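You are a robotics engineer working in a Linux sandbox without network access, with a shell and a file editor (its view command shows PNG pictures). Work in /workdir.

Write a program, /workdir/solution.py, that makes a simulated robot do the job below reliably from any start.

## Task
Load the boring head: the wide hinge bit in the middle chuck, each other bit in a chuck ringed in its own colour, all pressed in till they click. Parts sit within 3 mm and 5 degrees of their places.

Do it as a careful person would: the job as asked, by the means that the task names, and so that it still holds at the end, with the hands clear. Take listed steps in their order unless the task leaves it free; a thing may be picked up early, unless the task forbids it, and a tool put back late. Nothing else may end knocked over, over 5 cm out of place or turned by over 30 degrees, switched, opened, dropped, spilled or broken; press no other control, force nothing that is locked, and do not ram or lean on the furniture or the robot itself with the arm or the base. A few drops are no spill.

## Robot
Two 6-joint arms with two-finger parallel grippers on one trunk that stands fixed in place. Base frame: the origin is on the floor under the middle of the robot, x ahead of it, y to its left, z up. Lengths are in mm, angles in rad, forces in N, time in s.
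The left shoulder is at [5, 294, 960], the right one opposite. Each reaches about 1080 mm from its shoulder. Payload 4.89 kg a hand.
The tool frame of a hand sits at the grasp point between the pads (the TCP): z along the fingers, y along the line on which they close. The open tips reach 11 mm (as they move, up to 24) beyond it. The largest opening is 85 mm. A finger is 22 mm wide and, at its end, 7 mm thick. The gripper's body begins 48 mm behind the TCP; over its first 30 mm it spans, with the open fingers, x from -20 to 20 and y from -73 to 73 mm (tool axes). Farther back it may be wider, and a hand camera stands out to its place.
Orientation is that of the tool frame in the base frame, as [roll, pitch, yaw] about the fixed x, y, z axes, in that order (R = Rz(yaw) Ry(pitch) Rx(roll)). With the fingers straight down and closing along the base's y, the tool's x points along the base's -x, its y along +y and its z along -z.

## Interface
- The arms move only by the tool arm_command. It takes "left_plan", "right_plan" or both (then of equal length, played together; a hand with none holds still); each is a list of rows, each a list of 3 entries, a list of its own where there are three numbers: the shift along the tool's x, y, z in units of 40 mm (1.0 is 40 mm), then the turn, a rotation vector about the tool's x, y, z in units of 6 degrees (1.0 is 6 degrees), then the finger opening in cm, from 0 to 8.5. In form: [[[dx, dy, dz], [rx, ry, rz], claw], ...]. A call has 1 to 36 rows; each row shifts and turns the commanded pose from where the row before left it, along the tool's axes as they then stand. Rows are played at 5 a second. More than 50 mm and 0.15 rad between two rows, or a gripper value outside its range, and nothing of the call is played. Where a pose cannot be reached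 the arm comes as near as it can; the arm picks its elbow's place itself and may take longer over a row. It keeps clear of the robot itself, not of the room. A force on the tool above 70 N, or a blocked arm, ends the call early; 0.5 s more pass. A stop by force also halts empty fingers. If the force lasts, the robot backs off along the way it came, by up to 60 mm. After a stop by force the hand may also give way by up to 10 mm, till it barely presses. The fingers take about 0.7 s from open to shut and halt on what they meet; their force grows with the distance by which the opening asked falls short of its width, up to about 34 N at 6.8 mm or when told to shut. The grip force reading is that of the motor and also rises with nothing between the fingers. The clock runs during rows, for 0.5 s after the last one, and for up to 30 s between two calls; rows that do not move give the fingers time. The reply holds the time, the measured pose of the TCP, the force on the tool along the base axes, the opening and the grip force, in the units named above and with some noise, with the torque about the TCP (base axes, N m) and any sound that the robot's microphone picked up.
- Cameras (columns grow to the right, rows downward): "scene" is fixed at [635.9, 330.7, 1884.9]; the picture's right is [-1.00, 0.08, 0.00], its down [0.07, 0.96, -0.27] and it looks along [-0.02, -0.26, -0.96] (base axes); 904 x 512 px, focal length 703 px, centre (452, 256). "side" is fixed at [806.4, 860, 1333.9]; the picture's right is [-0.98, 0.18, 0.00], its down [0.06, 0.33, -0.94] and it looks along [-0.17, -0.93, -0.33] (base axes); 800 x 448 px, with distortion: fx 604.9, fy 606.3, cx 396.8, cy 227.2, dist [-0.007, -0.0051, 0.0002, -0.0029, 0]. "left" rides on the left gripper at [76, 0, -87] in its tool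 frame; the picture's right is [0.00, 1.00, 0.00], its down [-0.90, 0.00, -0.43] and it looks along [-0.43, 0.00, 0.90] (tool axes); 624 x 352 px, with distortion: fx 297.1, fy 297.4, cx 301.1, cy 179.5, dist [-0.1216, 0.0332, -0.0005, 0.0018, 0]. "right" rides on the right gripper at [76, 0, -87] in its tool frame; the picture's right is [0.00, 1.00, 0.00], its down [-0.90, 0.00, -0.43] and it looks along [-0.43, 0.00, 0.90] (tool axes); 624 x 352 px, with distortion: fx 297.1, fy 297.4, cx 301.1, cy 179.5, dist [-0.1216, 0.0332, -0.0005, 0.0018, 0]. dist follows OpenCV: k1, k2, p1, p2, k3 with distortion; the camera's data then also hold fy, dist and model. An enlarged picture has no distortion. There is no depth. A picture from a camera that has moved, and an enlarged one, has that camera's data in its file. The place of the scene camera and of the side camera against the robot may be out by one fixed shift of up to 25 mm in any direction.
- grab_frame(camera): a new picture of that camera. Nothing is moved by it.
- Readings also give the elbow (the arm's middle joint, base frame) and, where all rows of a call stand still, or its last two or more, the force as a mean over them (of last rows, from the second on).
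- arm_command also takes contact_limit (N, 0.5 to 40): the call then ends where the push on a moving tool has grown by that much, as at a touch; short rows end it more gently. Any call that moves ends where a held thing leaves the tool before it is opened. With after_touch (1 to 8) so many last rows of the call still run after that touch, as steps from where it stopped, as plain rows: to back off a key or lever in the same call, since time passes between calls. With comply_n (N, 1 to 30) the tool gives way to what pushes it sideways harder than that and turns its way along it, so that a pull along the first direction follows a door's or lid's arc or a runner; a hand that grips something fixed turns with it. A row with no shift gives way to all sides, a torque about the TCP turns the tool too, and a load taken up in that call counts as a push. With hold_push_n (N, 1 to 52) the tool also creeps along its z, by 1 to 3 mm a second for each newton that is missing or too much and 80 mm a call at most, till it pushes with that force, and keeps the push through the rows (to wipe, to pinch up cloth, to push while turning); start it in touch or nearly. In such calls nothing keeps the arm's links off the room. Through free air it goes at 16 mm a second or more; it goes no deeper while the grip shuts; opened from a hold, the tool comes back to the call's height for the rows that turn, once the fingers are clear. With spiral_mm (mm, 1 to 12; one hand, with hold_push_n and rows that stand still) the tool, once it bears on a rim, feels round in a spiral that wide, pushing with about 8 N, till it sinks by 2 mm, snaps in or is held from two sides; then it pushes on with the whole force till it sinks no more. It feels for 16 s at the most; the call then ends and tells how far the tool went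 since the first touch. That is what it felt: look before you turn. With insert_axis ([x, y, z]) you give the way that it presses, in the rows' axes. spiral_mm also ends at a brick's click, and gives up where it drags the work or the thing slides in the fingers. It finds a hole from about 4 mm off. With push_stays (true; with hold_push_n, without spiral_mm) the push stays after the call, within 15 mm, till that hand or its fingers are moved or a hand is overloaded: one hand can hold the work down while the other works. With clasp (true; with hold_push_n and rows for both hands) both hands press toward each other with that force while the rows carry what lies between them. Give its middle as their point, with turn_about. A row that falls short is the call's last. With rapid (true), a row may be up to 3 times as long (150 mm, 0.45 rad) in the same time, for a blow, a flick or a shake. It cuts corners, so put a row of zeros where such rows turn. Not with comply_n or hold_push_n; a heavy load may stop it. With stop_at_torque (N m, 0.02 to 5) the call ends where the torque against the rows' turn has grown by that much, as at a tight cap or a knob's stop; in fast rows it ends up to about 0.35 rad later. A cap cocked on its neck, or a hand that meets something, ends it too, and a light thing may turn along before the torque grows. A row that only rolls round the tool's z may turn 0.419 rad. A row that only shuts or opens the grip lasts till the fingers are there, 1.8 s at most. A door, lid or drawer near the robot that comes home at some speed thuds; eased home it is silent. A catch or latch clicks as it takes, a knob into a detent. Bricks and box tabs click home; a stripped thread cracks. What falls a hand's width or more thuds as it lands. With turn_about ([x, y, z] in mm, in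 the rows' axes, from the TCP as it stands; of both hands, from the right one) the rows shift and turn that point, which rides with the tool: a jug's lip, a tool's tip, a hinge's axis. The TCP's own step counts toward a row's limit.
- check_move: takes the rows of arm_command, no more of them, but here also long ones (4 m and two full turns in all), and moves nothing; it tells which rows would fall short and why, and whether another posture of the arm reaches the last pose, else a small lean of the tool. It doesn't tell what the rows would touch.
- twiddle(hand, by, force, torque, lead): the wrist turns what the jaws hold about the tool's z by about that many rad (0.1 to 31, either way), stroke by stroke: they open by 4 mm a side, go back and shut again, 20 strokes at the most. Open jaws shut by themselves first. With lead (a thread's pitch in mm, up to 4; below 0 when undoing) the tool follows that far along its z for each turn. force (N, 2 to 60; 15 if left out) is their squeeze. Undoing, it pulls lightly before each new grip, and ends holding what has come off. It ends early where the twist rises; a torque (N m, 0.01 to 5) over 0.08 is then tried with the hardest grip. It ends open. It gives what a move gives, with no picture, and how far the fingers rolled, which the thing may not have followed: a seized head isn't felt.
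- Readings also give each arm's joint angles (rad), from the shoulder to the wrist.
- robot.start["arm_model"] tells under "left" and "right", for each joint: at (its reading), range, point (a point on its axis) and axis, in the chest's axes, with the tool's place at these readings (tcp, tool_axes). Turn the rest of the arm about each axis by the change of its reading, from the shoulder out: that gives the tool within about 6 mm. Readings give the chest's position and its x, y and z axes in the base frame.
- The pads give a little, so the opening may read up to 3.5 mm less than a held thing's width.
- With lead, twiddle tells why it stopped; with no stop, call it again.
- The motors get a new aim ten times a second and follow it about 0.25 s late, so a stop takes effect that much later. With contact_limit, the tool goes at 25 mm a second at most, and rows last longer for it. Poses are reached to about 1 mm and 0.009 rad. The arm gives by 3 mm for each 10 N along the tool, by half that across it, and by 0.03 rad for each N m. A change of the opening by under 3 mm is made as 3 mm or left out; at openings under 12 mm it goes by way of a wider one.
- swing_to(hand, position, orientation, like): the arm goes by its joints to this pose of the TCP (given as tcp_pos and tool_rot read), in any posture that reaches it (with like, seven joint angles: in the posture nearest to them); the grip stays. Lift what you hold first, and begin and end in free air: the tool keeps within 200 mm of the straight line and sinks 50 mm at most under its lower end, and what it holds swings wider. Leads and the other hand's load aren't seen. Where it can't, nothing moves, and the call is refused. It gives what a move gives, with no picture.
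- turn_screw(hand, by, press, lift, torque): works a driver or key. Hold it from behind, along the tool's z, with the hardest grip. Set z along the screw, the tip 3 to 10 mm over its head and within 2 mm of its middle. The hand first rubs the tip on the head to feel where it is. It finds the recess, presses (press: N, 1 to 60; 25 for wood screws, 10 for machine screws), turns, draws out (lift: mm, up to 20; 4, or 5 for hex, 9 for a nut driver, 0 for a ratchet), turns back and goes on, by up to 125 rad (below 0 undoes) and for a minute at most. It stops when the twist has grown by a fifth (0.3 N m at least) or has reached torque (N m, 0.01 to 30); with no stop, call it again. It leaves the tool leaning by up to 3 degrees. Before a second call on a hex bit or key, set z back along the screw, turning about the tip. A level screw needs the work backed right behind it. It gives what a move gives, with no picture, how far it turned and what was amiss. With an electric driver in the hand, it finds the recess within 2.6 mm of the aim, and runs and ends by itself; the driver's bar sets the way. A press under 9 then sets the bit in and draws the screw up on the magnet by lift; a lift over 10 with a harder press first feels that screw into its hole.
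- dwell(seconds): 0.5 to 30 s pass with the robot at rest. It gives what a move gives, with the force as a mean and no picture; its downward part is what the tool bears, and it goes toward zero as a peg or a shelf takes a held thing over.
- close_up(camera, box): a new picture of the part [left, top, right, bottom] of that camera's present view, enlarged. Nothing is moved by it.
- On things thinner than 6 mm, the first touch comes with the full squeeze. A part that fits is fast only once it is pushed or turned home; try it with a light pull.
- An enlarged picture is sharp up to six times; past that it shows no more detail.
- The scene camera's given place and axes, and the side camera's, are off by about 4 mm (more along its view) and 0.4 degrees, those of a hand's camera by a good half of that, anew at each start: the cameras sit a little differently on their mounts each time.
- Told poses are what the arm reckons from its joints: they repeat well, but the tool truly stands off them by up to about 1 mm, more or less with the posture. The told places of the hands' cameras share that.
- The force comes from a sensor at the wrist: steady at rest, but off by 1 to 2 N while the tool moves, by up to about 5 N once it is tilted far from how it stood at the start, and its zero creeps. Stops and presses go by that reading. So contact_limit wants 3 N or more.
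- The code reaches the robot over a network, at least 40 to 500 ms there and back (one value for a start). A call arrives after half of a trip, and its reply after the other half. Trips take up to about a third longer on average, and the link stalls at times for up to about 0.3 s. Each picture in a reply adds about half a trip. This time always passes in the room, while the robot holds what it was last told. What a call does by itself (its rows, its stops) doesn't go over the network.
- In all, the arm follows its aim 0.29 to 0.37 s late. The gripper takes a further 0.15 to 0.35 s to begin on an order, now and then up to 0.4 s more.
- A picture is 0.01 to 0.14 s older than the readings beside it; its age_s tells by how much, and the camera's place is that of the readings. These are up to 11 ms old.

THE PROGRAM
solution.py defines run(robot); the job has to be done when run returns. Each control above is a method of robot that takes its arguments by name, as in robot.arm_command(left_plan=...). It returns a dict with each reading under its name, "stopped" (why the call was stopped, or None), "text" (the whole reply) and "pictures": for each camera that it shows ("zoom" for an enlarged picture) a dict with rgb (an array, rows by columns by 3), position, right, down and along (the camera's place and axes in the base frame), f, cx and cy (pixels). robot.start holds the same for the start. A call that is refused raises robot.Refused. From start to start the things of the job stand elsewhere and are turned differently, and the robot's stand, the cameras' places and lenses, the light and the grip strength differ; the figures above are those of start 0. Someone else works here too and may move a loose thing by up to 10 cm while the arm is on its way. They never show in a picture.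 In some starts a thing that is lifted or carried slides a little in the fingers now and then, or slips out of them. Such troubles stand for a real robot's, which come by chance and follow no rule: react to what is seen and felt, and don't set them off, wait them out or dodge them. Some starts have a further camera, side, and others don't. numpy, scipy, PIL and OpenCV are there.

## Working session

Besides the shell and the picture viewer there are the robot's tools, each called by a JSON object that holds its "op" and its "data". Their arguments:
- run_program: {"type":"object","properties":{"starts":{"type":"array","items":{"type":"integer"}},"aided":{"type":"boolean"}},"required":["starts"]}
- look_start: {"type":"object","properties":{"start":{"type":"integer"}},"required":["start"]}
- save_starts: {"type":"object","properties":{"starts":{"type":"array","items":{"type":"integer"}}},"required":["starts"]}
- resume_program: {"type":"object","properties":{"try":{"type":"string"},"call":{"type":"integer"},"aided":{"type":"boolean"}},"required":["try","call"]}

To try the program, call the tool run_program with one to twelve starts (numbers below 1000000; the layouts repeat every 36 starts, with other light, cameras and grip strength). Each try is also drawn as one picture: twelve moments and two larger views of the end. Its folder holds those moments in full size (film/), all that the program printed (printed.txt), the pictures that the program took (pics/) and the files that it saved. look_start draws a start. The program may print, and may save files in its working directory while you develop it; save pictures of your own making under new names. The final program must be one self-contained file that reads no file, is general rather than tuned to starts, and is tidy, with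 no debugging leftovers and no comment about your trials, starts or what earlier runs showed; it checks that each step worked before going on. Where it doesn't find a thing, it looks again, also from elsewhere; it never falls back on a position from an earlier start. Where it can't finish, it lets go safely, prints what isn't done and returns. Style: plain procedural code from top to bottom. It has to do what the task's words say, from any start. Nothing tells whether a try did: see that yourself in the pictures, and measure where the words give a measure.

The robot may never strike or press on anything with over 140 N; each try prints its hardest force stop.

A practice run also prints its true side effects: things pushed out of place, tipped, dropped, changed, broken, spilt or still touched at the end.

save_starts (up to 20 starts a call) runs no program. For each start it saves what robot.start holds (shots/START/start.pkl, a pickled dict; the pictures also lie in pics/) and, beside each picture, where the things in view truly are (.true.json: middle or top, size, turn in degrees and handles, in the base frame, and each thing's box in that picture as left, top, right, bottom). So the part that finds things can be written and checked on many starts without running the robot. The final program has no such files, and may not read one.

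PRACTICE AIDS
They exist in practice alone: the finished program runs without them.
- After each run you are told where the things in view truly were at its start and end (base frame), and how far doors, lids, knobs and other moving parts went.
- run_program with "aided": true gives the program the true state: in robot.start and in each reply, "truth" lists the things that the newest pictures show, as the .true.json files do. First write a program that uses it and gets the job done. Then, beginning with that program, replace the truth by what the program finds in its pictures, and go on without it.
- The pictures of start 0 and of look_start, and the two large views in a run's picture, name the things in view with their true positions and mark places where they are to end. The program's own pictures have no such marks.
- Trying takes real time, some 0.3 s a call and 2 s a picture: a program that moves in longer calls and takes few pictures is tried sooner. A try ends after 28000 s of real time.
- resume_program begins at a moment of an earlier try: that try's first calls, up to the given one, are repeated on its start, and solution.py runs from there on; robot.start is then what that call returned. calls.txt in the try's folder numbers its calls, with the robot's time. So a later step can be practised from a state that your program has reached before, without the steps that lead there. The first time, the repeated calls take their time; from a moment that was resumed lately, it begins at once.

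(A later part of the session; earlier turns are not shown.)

```bash
cd /workdir && cat src/20_plan.py src/30_vision.py
```

```text
# ---------------------------------------------------------------- planning

def make_grip(kind, station, slant, depth, flipped=False):
    """The bit in the tool frame, with the point at this station that deep between the pads.

    The slant is the angle between the fingers and the way to the foot. Unless the grip is flipped,
    the hand's camera is on the side of the foot.
    """
    width = 2 * next(radius for _, end, radius in RODS[kind] if station < end)
    axis = np.array([np.sin(np.radians(slant)) * (1 if flipped else -1), 0, -np.cos(np.radians(slant))])
    held = make_bit(kind, (tip_reach(width) - depth) * UP - station * axis, axis)
    return SimpleNamespace(held=held, width=width)


def loading_grips(bit):
    """Grips to load a bit by: the hinge bit's disc, or a flute with the pads just over the collar."""
    if bit.kind == "hinge":
        return [make_grip("hinge", 72, slant, 10) for slant in range(20, 80, 10)]
    lowest, depth, slants = (42, 10, range(30, 70, 10)) if stands(bit) else (46, 5, (55, 65, 75))
    return [make_grip(bit.kind, lowest + (depth, 10) @ level(np.radians(slant))[:2], slant, depth) for slant in slants]


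def endwise_grips(kind, station, width, depth, asides):
    """Grips that close along the bit's axis, which lies that deep between the pads and that far to one side."""
    return [SimpleNamespace(held=make_bit(kind, (aside, 0, tip_reach(width) - depth) - station * axis, axis), width=width)
            for axis in (level(np.pi / 2), level(-np.pi / 2)) for aside in asides]


def shifting_grips(bit):
    """Grips to move a bit by: its collar, the disc's rim or faces, or a dowel bit's two ends."""
    if bit.kind == "hinge":
        stations, endwise = ((72, 10), (36, 6)), endwise_grips("hinge", 72, 12, -7.5, (0, -5, 5))
    else:
        stations, endwise = ((30, 5),), endwise_grips(bit.kind, 39.5, 79, 5, range(-6, 7, 2))
    return [make_grip(bit.kind, station, slant, depth, flipped) for station, depth in stations
            for slant in (55, 70, 85, 100, 115) for flipped in (False, True)] + endwise


def poses_holding(held, bit):
    """The poses of the tool, all round the bit's axis, in which the held bit is at this bit's place."""
    axes = turn(np.radians(np.arange(0, 360, 5.0))[:, None] * bit.axis) @ turn_onto(held.axis, bit.axis)
    return bit.foot - axes @ held.foot, axes


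def merit(job, hand, positions, axes, opening, solids, rise):
    """How good each pose is to come to, to open the fingers in and to rise from; -inf where it will not do."""
    spare = np.min([reach_to_spare(job, hand, positions + away, axes) for away in (0, rise * UP, -45 * axes[..., 2])], 0)
    tilts = np.arccos(np.clip(-axes[:, 2, 2], -1, 1))
    rolls = roll_of(posture(job, hand, positions, axes[..., 2])[0], axes)
    merits = -30 / (np.maximum(spare, 0) + 8) - 0.3 * np.abs(rolls) - 2 * np.abs(axes[:, 2, 1]) - 2.5 * tilts ** 2
    merits[(spare < 0) | (tilts > np.radians(78))] = -np.inf
    gaps, balls = np.full(len(merits), np.inf), hand_balls(opening)
    for back in (0, 12, 30, 60, 95):
        fit = np.flatnonzero((merits > -np.inf) & (gaps > 1.5))
        backed = positions[fit] - back * axes[fit, :, 2]
        gaps[fit] = np.minimum(gaps[fit], hand_clearance(job, hand, backed, axes[fit], balls, solids))
    return np.where(gaps > 1.5, merits - 14 / np.maximum(gaps, 1), -np.inf)


def best_hold(job, hand, grip, bit, solids, rise):
    """The best way to have the fingers in this grip round a bit at this place."""
    positions, axes = poses_holding(grip.held, bit)
    options = []
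    for play in np.minimum((14, 8), WIDEST - grip.width):
        merits = merit(job, hand, positions, axes, grip.width + play, solids, rise) - 14 / play
        best = merits.argmax()
        options.append(SimpleNamespace(merit=merits[best], pose=(positions[best], axes[best]), opening=grip.width + play))
    return max(options, key=lambda option: option.merit)


def known_solids(job, but=None):
    bits = [bit for bit in [*job.loose, *job.placed.values()] if bit is not but]
    return fixture_solids(job.head, job.rack) + bit_solids(bits) if job.head else []


def lift_for(bit):
    return SHANK + HOVER if stands(bit) else 25


def seat_of(job, kind, chuck):
    return make_bit(kind, row_of(*job.head, CHUCKS, CHUCK_PITCH)[chuck] - SHANK * UP, UP)


def loading_options(job, bit, chuck):
    """The hands and grips that can seat this bit, each with its merit."""
    seat = seat_of(job, bit.kind, chuck)
    solids = known_solids(job, bit)
    options = [(hand, grip, best_hold(job, hand, grip, seat, solids, SHANK + HOVER).merit - 0.7 * (hand != job.hand))
               for hand in HANDS for grip in loading_grips(bit)]
    return [option for option in options if option[2] > -np.inf]


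def plan_loading(job, bit, options, solids):
    """The best of these hands and grips to take the bit with, or None."""
    plans = []
    for hand, grip, seating in options:
        pick = best_hold(job, hand, grip, bit, solids, lift_for(bit))
        plans.append(SimpleNamespace(merit=pick.merit + seating, hand=hand, grip=grip, pick=pick))
    return max((plan for plan in plans if plan.merit > -np.inf), key=lambda plan: plan.merit, default=None)


def plan_shifting(job, bit, options, targets):
    """How to lay a bit down at one of the targets, at best one that it can be loaded from; or None."""
    solids = known_solids(job, bit)
    picks = [(hand, grip, best_hold(job, hand, grip, bit, solids, 25)) for hand in HANDS for grip in shifting_grips(bit)]
    picks = sorted((pick for pick in picks if pick[2].merit > -np.inf), key=lambda pick: -pick[2].merit)[:12]
    plans = []
    for target in targets:
        loading = plan_loading(job, target, options, solids)
        # Where no target allows loading, one with the disc turned toward the robot is a step on the way.
        worth = loading.merit if loading else -50 - 10 * target.axis @ unit(target.foot * (1, 1, 0))
        plans.append(SimpleNamespace(merit=worth - length(target.foot - bit.foot) / 150, target=target))
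    best = None
    for plan in sorted(plans, key=lambda plan: -plan.merit):
        for hand, grip, pick in picks:
            if best is None or plan.merit + pick.merit - 1.5 > best.merit:
                place = best_hold(job, hand, grip, plan.target, solids, 25)
                total = plan.merit + pick.merit + place.merit
                if total > (best.merit if best else -np.inf):
                    best = SimpleNamespace(merit=total, hand=hand, grip=grip, pick=pick, place=place, target=plan.target)
    return best


def line(start, goal, step):
    """Poses from one to another, at most a row apart."""
    twist = Rotation.from_matrix(goal[1] @ start[1].T).as_rotvec()
    count = int(max(length(goal[0] - start[0]) / step, length(twist) / 0.1)) + 1
    return [(start[0] + part * (goal[0] - start[0]), turn(part * twist) @ start[1])
            for part in np.arange(1, count + 1) / count]


def sweep(job, hand, start, goal, lead):
    """Poses from one to another that keep the last joint within its range and lead straight a point this far behind the TCP."""
    positions, axes = np.array([start[0], goal[0]]), np.array([start[1], goal[1]])
    rolls = roll_of(posture(job, hand, positions, axes[..., 2])[0], axes)
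    part = np.linspace(0, 1, 400)[:, None]
    ways = (1 - part) * axes[0, :, 2] + part * axes[1, :, 2]
    places = (1 - part) * positions[0] + part * positions[1] + lead * (unit(ways) - ways) * (1, 1, 0)
    ways, roll = unit(ways), (1 - part) * rolls[0] + part * rolls[1]
    backs = posture(job, hand, places, ways)[0]
    sides = np.cos(roll) * backs + np.sin(roll) * np.cross(ways, backs)
    frames = np.stack([sides, np.cross(ways, sides), ways], -1)
    turns = Rotation.from_matrix(frames[1:] @ frames[:-1].transpose(0, 2, 1)).magnitude()
    rows = np.r_[0, np.cumsum(np.maximum(length(np.diff(places, axis=0)) / 30, turns / 0.11))]
    marks = np.searchsorted(rows, np.linspace(0, rows[-1], int(rows[-1]) + 2)[1:]).clip(0, len(rows) - 1)
    return list(zip(places[marks], frames[marks]))


def detour(job, hand, pose, height, backing, pulling):
    """The pose raised to this height and, in step with that, drawn back along the fingers and toward the shoulder."""
    position, axes = pose
    aside = (pulling * unit(job.bases[hand] - position) - backing * axes[:, 2]) * (1, 1, 0)
    return position + max(height - position[2], 0) * (UP + aside), axes


def route(job, hand, start, goal, balls, solids):
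    """The lowest and straightest way between two poses that keeps well clear of the solids, or None."""
    def margin(poses):
        positions, axes = map(np.array, zip(*poses))
        if reach_to_spare(job, hand, positions, axes).min() < -4:
            return -np.inf
        room = np.minimum(length(positions - start[0]), length(positions - goal[0]))
        return np.min(hand_clearance(job, hand, positions, axes, balls, solids) - np.minimum(10, min(ends, 6) - 1 + room / 6))

    best, best_margin = None, -5
    low, high = sorted((start[0][2], goal[0][2]))
    ends = hand_clearance(job, hand, *map(np.array, zip(start, goal)), balls, solids).min()
    shapes = [(rise, lead, *aside) for rise in np.arange(0, high - low + 150, 15.0) for lead in np.linspace(0, WRIST, 4)
              for aside in ((0, 0), (0.5, 0), (1, 0), (0, 0.6), (0.3, 1.2))]
    for rise, lead, *aside in sorted(shapes, key=lambda shape: shape[0] * (1 + sum(shape[2:]) / 2) + shape[1] / 3):
        first, last = (detour(job, hand, pose, low + rise, *aside) for pose in (start, goal))
        legs = [line(start, first, 25), sweep(job, hand, first, last, lead), line(last, goal, 20)]
        path = [pose for leg in legs for pose in leg + leg[-1:]]
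        if margin(path) > best_margin:
            least = margin([pose for pair in zip([start] + path, path) for pose in line(*pair, 7)])
            if least > best_margin:
                best, best_margin = path, least
        if best_margin > 0:
            break
    return best

# ---------------------------------------------------------------- pictures

def project(pic, points):
    """Pixel places of points; those behind the camera land far outside the picture."""
    d = np.asarray(points, float) - pic["position"]
    depth = np.maximum(d @ pic["along"], 1e-3)
    x, y = np.clip(d @ pic["right"] / depth, -1.6, 1.6), np.clip(d @ pic["down"] / depth, -1.6, 1.6)
    if "dist" in pic:
        k1, k2, p1, p2, k3 = pic["dist"]
        r2 = x * x + y * y
        k = 1 + r2 * (k1 + r2 * (k2 + r2 * k3))
        x, y = (x * k + 2 * p1 * x * y + p2 * (r2 + 2 * x * x),
                y * k + 2 * p2 * x * y + p1 * (r2 + 2 * y * y))
    return np.stack([x * pic["f"] + pic["cx"] - 0.5, y * pic.get("fy", pic["f"]) + pic["cy"] - 0.5], -1)


def in_picture(pic, pixels, border=1):
    return ((pixels >= border) & (pixels < np.array(pic["rgb"].shape[1::-1]) - 1 - border)).all(-1)


def sample(image, pixels):
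    pixels = np.asarray(pixels, np.float32)
    return cv2.remap(image, pixels[..., 0], pixels[..., 1], cv2.INTER_LINEAR, borderMode=cv2.BORDER_REPLICATE)


def pixels_per_mm(pic, point):
    return pic["f"] / np.linalg.norm(point - pic["position"])


def grid(middle, half, z):
    """The points of a level square at 1 mm steps; the first index runs along x."""
    steps = np.arange(-half, half + 1.0)
    return np.stack(np.broadcast_arrays(middle[0] + steps[:, None], middle[1] + steps[None, :], z), -1)


def top_view(pic, points):
    """The picture's colours at the points of a grid, and which of these it shows."""
    middle = points[len(points) // 2, len(points) // 2]
    image = cv2.GaussianBlur(pic["rgb"].astype(np.float32), (0, 0), max(0.3, 0.4 * pixels_per_mm(pic, middle)))
    pixels = project(pic, points)
    return sample(image, pixels), in_picture(pic, pixels)


def disc(radius):
    steps = np.arange(-int(radius), int(radius) + 1)
    return (np.hypot(steps[:, None], steps[None, :]) <= radius).astype(np.uint8)


def disc_mean(image, radius):
    return cv2.filter2D(image.astype(np.float32), -1, disc(radius) / disc(radius).sum())


def shifted(image, offset):
    """The image read at this offset from each of its places."""
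    matrix = np.float32([[1, 0, -offset[1]], [0, 1, -offset[0]]])
    return cv2.warpAffine(image, matrix, image.shape[::-1], flags=cv2.INTER_NEAREST)


def ring_values(image, radius):
    return np.array([shifted(image, radius * level(a)) for a in np.radians(np.arange(0, 360, 30))])


def ramp(values, zero, one):
    return np.clip((values - zero) / (one - zero), 0, 1)


def redness(rgb):
    return (rgb[..., 0] - rgb[..., 1:].max(-1)) / (rgb[..., 0] + 25)


def wood_level(rgb, shown):
    """The brightness of the bench's wood in the green channel."""
    wood = shown & (rgb[..., 0] > 1.12 * rgb[..., 2]) & (redness(rgb) < 0.25)
    return float(np.percentile(rgb[..., 1][wood], 70)) if wood.sum() > 200 else 200.0


def dimness(rgb, wood):
    """1 on red or black paint and in holes, 0 on wood."""
    return ramp(rgb[..., 1] / wood, 0.58, 0.33).astype(np.float32)


def best_row(response, points, count, pitch):
    """Score, middle and heading of the row of evenly spaced peaks in a response over a grid."""
    response = cv2.GaussianBlur(cv2.dilate(response.astype(np.float32), disc(2)), (0, 0), 1.2)
    best = (-np.inf, None, None)
    for heading in np.radians(np.arange(-90, 90, 1.0)):
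        total = sum(shifted(response, p) for p in row_of(np.zeros(3), heading, count, pitch)) / count
        place = np.unravel_index(total.argmax(), total.shape)
        if total[place] > best[0]:
            best = (float(total[place]), points[place], heading)
    return best


def bore_response(pic, points):
    """Over a grid on the chucks' tops: how like a dark bore in a bright face."""
    rgb, shown = top_view(pic, points)
    light = np.log(rgb.max(-1) + 12)
    return ramp(np.sort(ring_values(disc_mean(light, 1), 7.5), 0)[1] - disc_mean(light, 3), 0, 0.7) * shown


def search_head(pic, middle, half, bench):
    points = grid(middle, half, bench + CHUCK_HEIGHT)
    return best_row(bore_response(pic, points), points, CHUCKS, CHUCK_PITCH)


def slot_responses(pic, points):
    """Over a grid: how like the underside of an upright dowel bit's collar, how like an empty hole, and how red."""
    rgb, shown = top_view(pic, points)
    wood = wood_level(rgb, shown)
    collar = [top_view(pic, points + rise * UP)[0] for rise in (2, 10, 18)]
    bit = np.mean([ring_values(dimness(layer, wood), 6.7).mean(0) for layer in collar], 0)
    bit = bit - 1.2 * np.maximum(ring_values(dimness(rgb, wood), 14).mean(0) - 0.15, 0)
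    red = disc_mean(np.mean([redness(layer) for layer in collar], 0), 7)
    light = np.log(rgb[..., 1] + 12)
    hole = (np.sort(ring_values(light, 8.5), 0)[2] - disc_mean(light, 3)) / 0.7
    return np.clip(bit, 0, 1) * shown, np.clip(hole, 0, 1) * shown, red


def search_rack(pic, middle, half, bench):
    """The rack's row of slots, each with a standing bit or an empty hole: score, rack, and the kind in each slot."""
    points = grid(middle, half, bench + RACK_HEIGHT)
    bit, hole, red = slot_responses(pic, points)
    score, middle, heading = best_row(np.maximum(bit, hole), points, SLOTS, SLOT_PITCH)
    # Holes in the bench may carry the row on: the rack is the stretch of it with the same wood round each slot.
    slots = row_of(middle, heading, SLOTS + 4, SLOT_PITCH)
    bit, hole, red = ([(image * (length(points - slot) < 5)).max() for slot in slots] for image in (bit, hole, red))
    rounds = sample(np.float32(pic["rgb"]), project(pic, slots[:, None] + 19 * level(np.radians(np.arange(0, 360, 10.0)))))
    tints = np.array([np.median(redness(rgb[rgb[:, 1] >= np.median(rgb[:, 1])])) for rgb in rounds])
    alike = ramp(np.abs(tints - np.median(tints[2:-2])), 0.055, 0.015)
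    first = np.convolve(np.maximum(bit, hole) + alike, np.ones(SLOTS), "valid").argmax()
    kinds = [None if full < 0.5 else "red" if tint > 0.25 else "black" for full, tint in zip(bit, red)]
    return score, (slots[first + SLOTS // 2], heading), kinds[first:first + SLOTS]
```

```bash
cd /workdir && cat src/35_fit.py src/50_move.py
```

```text
def hidden_from(eye, points, solids):
    """Which points of a grid these solids hide from this eye."""
    hidden, z = np.zeros(points.shape[:2], np.uint8), points[0, 0, 2]
    for middle, axes, half, is_round in solids:
        rim = level(np.radians(np.arange(0, 360, 45.0))) if is_round else np.sign(level(np.radians([45, 135, 225, 315])))
        corners = middle + (np.vstack([rim + UP, rim - UP]) * half) @ axes.T
        if z < corners[:, 2].max() < eye[2] - 10:
            shadow = eye + (corners - eye) * ((eye[2] - z) / (eye[2] - np.maximum(corners[:, 2:], z)))
            cv2.fillConvexPoly(hidden, cv2.convexHull(np.round(shadow - points[0, 0])[:, 1::-1].astype(np.int32)), 1)
    return hidden > 0


def search_lying(pic, kind, points, solids, count):
    """The likeliest places of a bit lying on the bench under this grid, as (score, bit)."""
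    bench = points[0, 0, 2]
    model = lying_bit(kind, np.zeros(3), 0.0, bench)
    # Each part: stations along the bit, what it is made of, offsets across it, and its weight.
    parts = [((5, 14), "shank", (0,), 0.75), ((25, 30, 35), "paint", (-4, 4), 1.0), ((46, 53, 60), "paint", (0,), 1.5),
             ((72,), "disc", (-12, -6, 0, 6, 12), 1.0) if kind == "hinge" else ((67, 72), "paint", (0,), 1.0)]
    probes = []
    for stations, stuff, offsets, weight in parts:
        layer = points + (model.foot[2] + np.mean(stations) * model.axis[2] - bench) * UP
        rgb, shown = top_view(pic, layer)
        shown &= ~hidden_from(pic["position"], layer, solids)
        wood = wood_level(rgb, shown)
        dim, dark = dimness(rgb, wood), dimness(rgb, 0.7 * wood)
        warmth = (rgb[..., 0] - rgb[..., 2]) / (rgb.max(-1) + 25)
        plain, grey = ramp(warmth, -0.35, -0.2), ramp(warmth, 0.22, 0.1)
        red = ramp(redness(rgb), 0.25, 0.45)
        likeness = {"paint": red if kind == "red" else dark * (1 - red), "shank": grey * (1 - dark),
                    "disc": np.maximum(dim, grey)}[stuff]
        inside = disc_mean(np.where(shown, likeness * plain, 0.5), 2)
        outside = disc_mean(np.where(shown, plain * (1 - np.maximum(dark, grey * (0.3 + 0.7 * dim))), 0.7), 2)
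        for along in stations:
            probes += [(inside, along, across, weight) for across in offsets]
            probes += [(outside, along, side * (radius_at(kind, along) + 5), 0.75) for side in (-1, 1)]
        if stuff != "paint":
            probes.append((outside, -6 if stuff == "shank" else 91, 0, 1.0))
    total = sum(probe[3] for probe in probes)
    found = []
    for heading in np.radians(np.arange(0, 360, 6.0)):
        ahead, left = level(heading), level(heading + np.pi / 2)
        score = sum(weight / total * shifted(image, (along - 40) * ahead + across * left)
                    for image, along, across, weight in probes)
        place = np.unravel_index(score.argmax(), score.shape)
        found.append((float(score[place]), lying_bit(kind, points[place], heading, bench)))
    best = []
    for score, bit in sorted(found, key=lambda entry: -entry[0]):
        if all(length(bit.foot - other.foot) > 25 for _, other in best):
            best.append((score, bit))
    return best[:count]


def search_standing(pic, kind, points, solids):
    """The likeliest place of a dowel bit that stands on its foot on this grid, as (score, bit)."""
    bit, _, red = slot_responses(pic, points + SHANK * UP)
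    score = bit * ((red > 0.25) == (kind == "red")) * ~hidden_from(pic["position"], points + 30 * UP, solids)
    place = np.unravel_index(score.argmax(), score.shape)
    return float(score[place]), make_bit(kind, points[place], UP)


def bare_bench(pic, points, head, solids):
    """Over a grid on the bench: the biggest patch that is as warm in colour as the wood round the head, or paler in glare."""
    rgb, shown = top_view(pic, points)
    shown &= ~hidden_from(pic["position"], points, solids) & (redness(rgb) < 0.2)
    light, warmth = rgb[..., 1], disc_mean(rgb[..., 0] - rgb[..., 2], 2)
    wood = shown & (length((points - head[0])[..., :2]) < 150) & (warmth > 0.1 * (light + 40))
    if wood.sum() < 500:
        return np.zeros(shown.shape, np.uint8)
    light, warmth = light / np.median(light[wood]), warmth / np.median(warmth[wood])
    bare = shown & (light > 0.65) & (warmth * np.maximum(light, 1) ** 3 > 0.7) & (warmth < 1.5 * light)
    patches, _ = ndimage.label(ndimage.binary_opening(bare, disc(5)))
    return np.uint8(patches == 1 + np.bincount(patches.ravel(), minlength=2)[1:].argmax())


def free_places(pic, bit, head, solids):
    """Places for a bit to lie on bare bench, well inside its edges; a few for each heading."""
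    bench = head[0][2] - CHUCK_HEIGHT
    points = grid((head[0] + bit.foot) / 2, 300, bench)
    patch = bare_bench(pic, points, head, solids)
    if not patch.any():
        return []
    top = cv2.fillConvexPoly(np.zeros_like(patch), cv2.convexHull(cv2.findNonZero(patch)), 1)
    room, inland = (np.float32(ndimage.distance_transform_edt(area)) for area in (patch, top))
    far = length(points - bit.foot) / 25 + np.maximum(length(points[..., :2]) - 820, 0) / 12 + np.maximum(70 - inland, 0) / 6
    places = []
    for heading in np.radians(np.arange(0, 360, 20.0)):
        ahead, left = level(heading), level(heading + np.pi / 2)
        least = np.min([shifted(room, along * ahead + across * left) for along, across in
                        ((-40, 0), (-25, 0), (-10, -10), (-10, 10), (10, 0), (32, 0), (32, -20), (32, 20))], 0)
        score = np.where(least > 9, np.minimum(least, 20) - far, -np.inf)
        for _ in range(2):
            place = np.unravel_index(score.argmax(), score.shape)
            if score[place] > -np.inf:
                places.append(lying_bit(bit.kind, points[place], heading, bench))
            score[length(points - points[place]) < 60] = -np.inf
    return places


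# ---------------------------------------------------------------- fitting outlines to edges

def bit_outline(kind, foot, axis, eye):
    """Points and tangents of the outline that a bit shows to this eye."""
    profile = SHAPE[kind]
    sight = eye - foot
    toward = unit(sight - (sight @ axis) * axis)
    aside = np.cross(axis, toward)
    points, tangents = [], []
    for (start, radius), (end, _) in zip(profile, profile[1:]):
        if end - start > 1.9:
            lean = np.arccos(min(radius / max(sight @ toward, 1e-6), 1.0))
            for side in (-1, 1):
                along = np.arange(start + 1, end - 0.5, 1.0 if radius > 4 else 2.5)[:, None]
                points.append(foot + along * axis + radius * (np.cos(lean) * toward + side * np.sin(lean) * aside))
                tangents.append(np.broadcast_to(side * axis, points[-1].shape))
    steps = np.diff(profile, axis=0)
    for (along, radius), before, after in zip(profile[1:], steps, steps[1:]):
        angles = np.linspace(0, 2 * np.pi, int(6 * radius), endpoint=False)[:, None]
        out = np.cos(angles) * toward + np.sin(angles) * aside
        rim = foot + along * axis + radius * out
        faces = [((eye - rim) * (step[0] * out - step[1] * axis)).sum(-1) > 0 for step in (before, after)]
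        points.append(rim[faces[0] != faces[1]])
        tangents.append((np.cross(axis, out) * np.where(faces[0], -1, 1)[:, None])[faces[0] != faces[1]])
    points, tangents = np.concatenate(points), np.concatenate(tangents)
    rays = points[:, None] + unit(eye - points)[:, None] * np.arange(1.0, 70.0, 1.5)[:, None] - foot
    along = rays @ axis
    free = (np.linalg.norm(rays - along[..., None] * axis, axis=-1) > radius_at(kind, along) - 0.2).all(1)
    return points[free], tangents[free]


def circles(middles, radius):
    """Points and tangents of level circles."""
    angles = np.radians(np.arange(0, 360, 15.0))
    return ((middles[:, None] + radius * level(angles)).reshape(-1, 3),
            np.tile(level(angles + np.pi / 2), (len(middles), 1)))


def edge_profiles(pic, points, tangents, motions):
    """For each outline point in view: the edges across it, and how far each motion moves it across."""
    pixels = project(pic, points)
    keep = in_picture(pic, pixels, 3)
    points, tangents, pixels, motions = points[keep], tangents[keep], pixels[keep], motions[:, keep]
    if not keep.any():
        return np.zeros((0, len(EDGE_OFFSETS))), np.zeros((0, len(motions)))
    scale = pixels_per_mm(pic, points.mean(0))
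    ahead = unit(project(pic, points + 0.1 * tangents) - pixels)
    across = ahead[:, ::-1] * (1, -1)
    moves = ((project(pic, points + 0.01 * motions) - pixels) * across).sum(-1).T * 100 / scale
    image = cv2.GaussianBlur(pic["rgb"].astype(np.float32), (0, 0), max(0.6, 0.15 * scale))
    line = pixels[:, None] + across[:, None] * (EDGE_OFFSETS * scale)[:, None]
    colours = sum(sample(image, line + ahead[:, None] * step * scale) for step in (-1.0, -0.5, 0.0, 0.5, 1.0)) / 5
    slopes = ndimage.gaussian_filter1d(colours, 0.2 / EDGE_STEP, axis=1, order=1) / EDGE_STEP
    peaks = length(slopes) == ndimage.maximum_filter1d(length(slopes), 5, axis=1)
    slope = length(slopes / np.sqrt(colours + 4)) * max(0.5, 1.75 / scale)
    return peaks * slope ** 2 / (slope ** 2 + 1.5 ** 2), moves


def fit_outline(pic, outline, origin, axes, twists, shrinking=0.5):
    """Move a pose so that its outline lies on the edges in a picture.

    outline(origin, axes) gives points and tangents. Each twist (shift, turn about the origin) is a
    way in which the pose may be off, and how far; blur may also shrink the outline all round.
    Returns the pose and the share of the outline that found an edge.
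    """
    rng = np.random.default_rng(0)
    twists = np.array(twists, float).reshape(-1, 6)
    count = len(twists) + 1
    done, share = np.zeros(count), 0.0
    for spread, widths in ((0.55, (1.6, 1.2, 0.9, 0.6)), (0.15, (0.7, 0.5, 0.35)), (0.05, (0.35, 0.25, 0.25, 0.25))):
        points, tangents = outline(origin, axes)
        motions = twists[:, None, :3] + np.cross(twists[:, None, 3:], points - origin)
        edges, moves = edge_profiles(pic, points, tangents, motions)
        if len(edges) < 40:
            return origin, axes, 0.0
        moves = np.c_[moves, np.full(len(moves), shrinking)]
        best, cover = np.zeros(count), np.eye(count) * spread ** 2
        for width in widths:
            taps = np.arange(-int(3 * width / EDGE_STEP), int(3 * width / EDGE_STEP) + 1)
            near = np.max([np.roll(edges, tap, 1) * np.exp(-0.5 * (tap * EDGE_STEP / width) ** 2) for tap in taps], 0)
            tries = np.vstack([best, rng.multivariate_normal(best, cover, 4000 if spread > 0.5 else 1000)])
            cells = np.clip(np.round((tries @ moves.T + done[-1] * shrinking) / EDGE_STEP).astype(int) + len(EDGE_OFFSETS) // 2,
                            0, len(EDGE_OFFSETS) - 1)
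            shares = near[np.arange(len(near)), cells].mean(1)
            order = np.argsort(0.03 * ((tries + done) ** 2).sum(1) - shares)
            best, share = tries[order[0]], shares[order[0]]
            cover = 2 * np.cov(tries[order[:40]].T) + np.eye(count) * 1e-5
        done += best
        origin, axes = origin + best[:-1] @ twists[:, :3], turn(best[:-1] @ twists[:, 3:]) @ axes
    return origin, axes, float(share)


def shift(vector):
    return np.r_[vector, 0, 0, 0]


def swing(axis, degrees):
    return np.r_[0, 0, 0, np.radians(degrees) * axis]


def in_sight(points, eye, solids, margin=-0.5):
    rays = points[:, None] + unit(eye - points)[:, None] * np.arange(1.0, 130.0, 4.0)[:, None]
    return clearance(rays, 0, solids, 2.0) > margin


def fit_bit(pic, bit, twists, solids, pivot=40.0):
    """Fit a bit, turning it about a point this far along it. Returns the bit and the fit's share."""
    def outline(origin, way):
        points, tangents = bit_outline(bit.kind, origin - pivot * way, way, pic["position"])
        seen = in_sight(points, pic["position"], solids)
        return points[seen], tangents[seen]
    origin, axis, share = fit_outline(pic, outline, bit.foot + pivot * bit.axis, bit.axis, twists)
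    return make_bit(bit.kind, origin - pivot * axis, axis), share


def fit_loose(pic, bit, solids):
    """Fit a bit that stands upright at a known height, or one that lies."""
    if stands(bit):
        return fit_bit(pic, bit, [shift(6 * level(0.0)), shift(6 * level(np.pi / 2))], solids)
    twists = [shift(5 * level(0.0)), shift(5 * level(np.pi / 2)), shift(2.5 * UP),
              swing(UP, 6.5), swing(unit(np.cross(UP, bit.axis)), 4)]
    guesses = [make_bit(bit.kind, bit.foot + along * level(heading_of(bit.axis)), bit.axis) for along in (0, -7, 7)]
    return max((fit_bit(pic, guess, twists, solids) for guess in guesses), key=lambda fit: fit[1])


def fit_head(pic, head, reach):
    """Fit the row of bores. Returns the head and the fit's share."""
    def outline(middle, way):
        return circles(row_of(middle, heading_of(way), CHUCKS, CHUCK_PITCH), BORE)
    twists = [shift(reach * way) for way in np.eye(3)] + [swing(UP, reach / 3)]
    middle, way, share = fit_outline(pic, outline, head[0], level(head[1]), twists)
    return (middle, heading_of(way)), share


def fit_rack(pic, rack, filled):
    """Fit the row of slots, each with a standing bit or an empty hole. Returns the rack and the fit's share."""
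    def outline(middle, way):
        parts = [bit_outline("red", slot - SHANK * UP, UP, pic["position"]) if full else circles(slot[None], BORE)
                 for slot, full in zip(row_of(middle, heading_of(way), SLOTS, SLOT_PITCH), filled)]
        points, tangents = (np.concatenate(part) for part in zip(*parts))
        return points[points[:, 2] > middle[2] - 0.1], tangents[points[:, 2] > middle[2] - 0.1]
    twists = [shift(4 * level(0.0)), shift(4 * level(np.pi / 2)), swing(UP, 2)]
    middle, way, share = fit_outline(pic, outline, rack[0], level(rack[1]), twists)
    return (middle, heading_of(way)), share


def fit_fingers(pic, pose, opening):
    """Fit the edges of the two pads. Returns where the picture puts the TCP, and the fit's share."""
    tip, points, tangents = tip_reach(opening), [], []
    for y in (-opening / 2, opening / 2):
        points += [(x, y, tip) for x in np.arange(-7, 7.5)] + [(-11, y, tip - back) for back in np.arange(5, 20)]
        points += [(8.4, y + np.sign(y) * out, tip) for out in np.arange(2, 7, 0.5)]
        tangents += [(1, 0, 0)] * 15 + [(0, 0, 1)] * 15 + [(0, 1, 0)] * 10

    def outline(origin, axes):
        return origin + np.array(points) @ axes.T, np.array(tangents) @ axes.T
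    position, _, share = fit_outline(pic, outline, *pose, [shift(5 * way) for way in np.eye(3)], shrinking=0)
    return position, share


def paint_at(pic, points):
    return "red" if np.sum(redness(sample(np.float32(pic["rgb"]), project(pic, points[None]))) > 0.25) > 0.3 * len(points) else "black"


def ring_paint(pic, chuck):
    """The colour of a chuck's ring, on the side that faces the camera."""
    facing = heading_of(pic["position"] - chuck) + np.radians(np.arange(-80, 81, 10.0))
    return paint_at(pic, np.vstack([chuck + 11.5 * level(facing) - depth * UP for depth in (3, 5, 7)]))


def bit_paint(pic, bit, solids):
    """The colour of a dowel bit, where nothing hides it."""
    points = bit.foot + np.outer(np.arange(24.0, 72.0), bit.axis)
    return paint_at(pic, np.vstack([points[-1], points[in_sight(points, pic["position"], solids, 1.5)]]))


# ---------------------------------------------------------------- moving

def pose_of(job, hand):
    return np.array(job.now[hand + "_tcp_pos"]), Rotation.from_euler("xyz", job.now[hand + "_tool_rot"]).as_matrix()


def raised(pose, rise):
    return pose[0] + rise * UP, pose[1]


def backed(pose, back):
    return pose[0] - back * pose[1][:, 2], pose[1]


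def in_room(held, pose):
    return make_bit(held.kind, pose[0] + pose[1] @ held.foot, pose[1] @ held.axis)


def in_tool(bit, pose):
    return make_bit(bit.kind, pose[1].T @ (bit.foot - pose[0]), pose[1].T @ bit.axis)


def play(job, poses, rest=1, **options):
    """Move the working hand through these poses, a row for each, and let it rest for some more rows."""
    rows, (position, axes) = [], pose_of(job, job.hand)
    for next_position, next_axes in poses:
        rows.append((axes.T @ (next_position - position) / 40,
                     np.degrees(Rotation.from_matrix(axes.T @ next_axes).as_rotvec()) / 6))
        position, axes = next_position, next_axes
    rows += [(np.zeros(3), np.zeros(3))] * rest
    plan = [[step.tolist(), twist.tolist(), job.openings[job.hand] / 10] for step, twist in rows]
    for first in range(0, len(plan), 36):
        job.now = job.robot.arm_command(**{job.hand + "_plan": plan[first:first + 36]}, **options)
        job.clicked = job.clicked or "snap" in job.now["text"]
        if job.now["stopped"]:
            break
    return job.now["stopped"]


def glide(job, goal, step, **options):
    return play(job, line(pose_of(job, job.hand), goal, step), **options)


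def nudge(job, steps, **options):
    position, axes = pose_of(job, job.hand)
    return play(job, [(position + shifted_by, axes) for shifted_by in np.cumsum(steps, 0)], **options)


def set_fingers(job, opening):
    job.openings[job.hand] = float(opening)
    play(job, [], rest=4)


def finger_gap(job):
    return job.now[job.hand + "_gripper_width"]


def check_grip(job):
    if job.grip and finger_gap(job) < 3:
        job.grip = None
        raise RuntimeError("the bit is not in the fingers")


def force_on(job):
    return np.array(job.now[job.hand + "_force"])


def zero_force(job):
    play(job, [], rest=3)
    job.idle_force = force_on(job)


def bear_down(job, lowest, firmest):
    """Lower the hand in short steps, giving way sideways, till a click, this height or this force; then ease off."""
    aim = pose_of(job, job.hand)[0]
    for _ in range(20):
        position, axes = pose_of(job, job.hand)
        push = force_on(job) - job.idle_force
        if job.clicked or push[2] > firmest or position[2] < lowest + 1:
            break
        step = 0.3 * np.clip(push, -5, 5) * (1, 1, 0) - min(3.5, position[2] - lowest) * UP
        stopped = play(job, [(position + step, axes)], rest=3)
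        aim = pose_of(job, job.hand)[0] if stopped else aim + step
        check_grip(job)
    position, axes = pose_of(job, job.hand)
    glide(job, (2 * position - aim, axes), 6)


def travel(job, goal, slide=0.0):
    """Take the working hand, with what it holds, to a pose by a way that is clear of the known things."""
    balls = np.vstack([hand_balls(finger_gap(job)), hand_balls(job.openings[job.hand] or finger_gap(job))]
                      + ([held_balls(job.grip.held, slide)] if job.grip else []))
    for _ in range(2):
        path = route(job, job.hand, pose_of(job, job.hand), goal, balls, known_solids(job))
        if path is None:
            raise RuntimeError("no clear way for the hand")
        stopped = play(job, path, rest=0)
        check_grip(job)
        if stopped:
            raise RuntimeError("the hand was stopped on its way: " + stopped)
        if length(pose_of(job, job.hand)[0] - goal[0]) < 5:
            return
    raise RuntimeError("the hand did not get where it was sent")


def park(job):
    if length(pose_of(job, job.hand)[0] - job.homes[job.hand][0]) > 10:
        travel(job, job.homes[job.hand])


def use_hand(job, hand):
    if hand != job.hand:
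        park(job)
        job.hand = hand


# ---------------------------------------------------------------- looking

def moved_camera(pic, position, axes):
    return dict(pic, position=position + axes @ pic["position"],
                **{name: axes @ pic[name] for name in ("right", "down", "along")})


def look(job, camera, points=None, margin=0.0):
    """A new picture, with the camera's place put right: the whole view, or enlarged round some points."""
    view, offset = job.cameras[camera], job.offsets[camera]
    if camera in HANDS:
        pose = pose_of(job, camera)
        view, offset = moved_camera(view, *pose), pose[1] @ offset
    if points is None:
        pic = job.robot.grab_frame(camera=camera)["pictures"][camera]
    else:
        size = np.array(view["rgb"].shape[1::-1])
        pixels = project(view, points[:, None] - offset + margin * np.vstack([np.eye(3), -np.eye(3)])).reshape(-1, 2)
        half = size * np.clip((np.ptp(pixels, axis=0) / size).max() / 2, 1 / 11, 0.49)
        centre = np.clip((pixels.min(0) + pixels.max(0)) / 2, half, size - half)
        box = np.round(np.r_[centre - half, centre + half]).astype(int).tolist()
        pic = job.robot.close_up(camera=camera, box=box)["pictures"]["zoom"]
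    return dict(pic, position=pic["position"] + offset)


def viewpoints(job, hand, point, distance):
    """Poses from which a hand's camera sees a point from above, the best first and each from elsewhere."""
    poses = [poses_holding(make_bit("red", np.array([-10.0, 0, distance]), make_grip("red", 50, slant, 0).held.axis),
                           make_bit("red", point, UP)) for slant in (5, 15, 30, 45)]
    positions, axes = (np.concatenate(part) for part in zip(*poses))
    merits = merit(job, hand, positions, axes, WIDEST, known_solids(job), 20)
    chosen = []
    for index in np.argsort(-merits):
        if merits[index] > -np.inf and all(length(positions[index] - other[0]) > 70 for other in chosen):
            chosen.append((positions[index], axes[index]))
    return chosen[:3]
```

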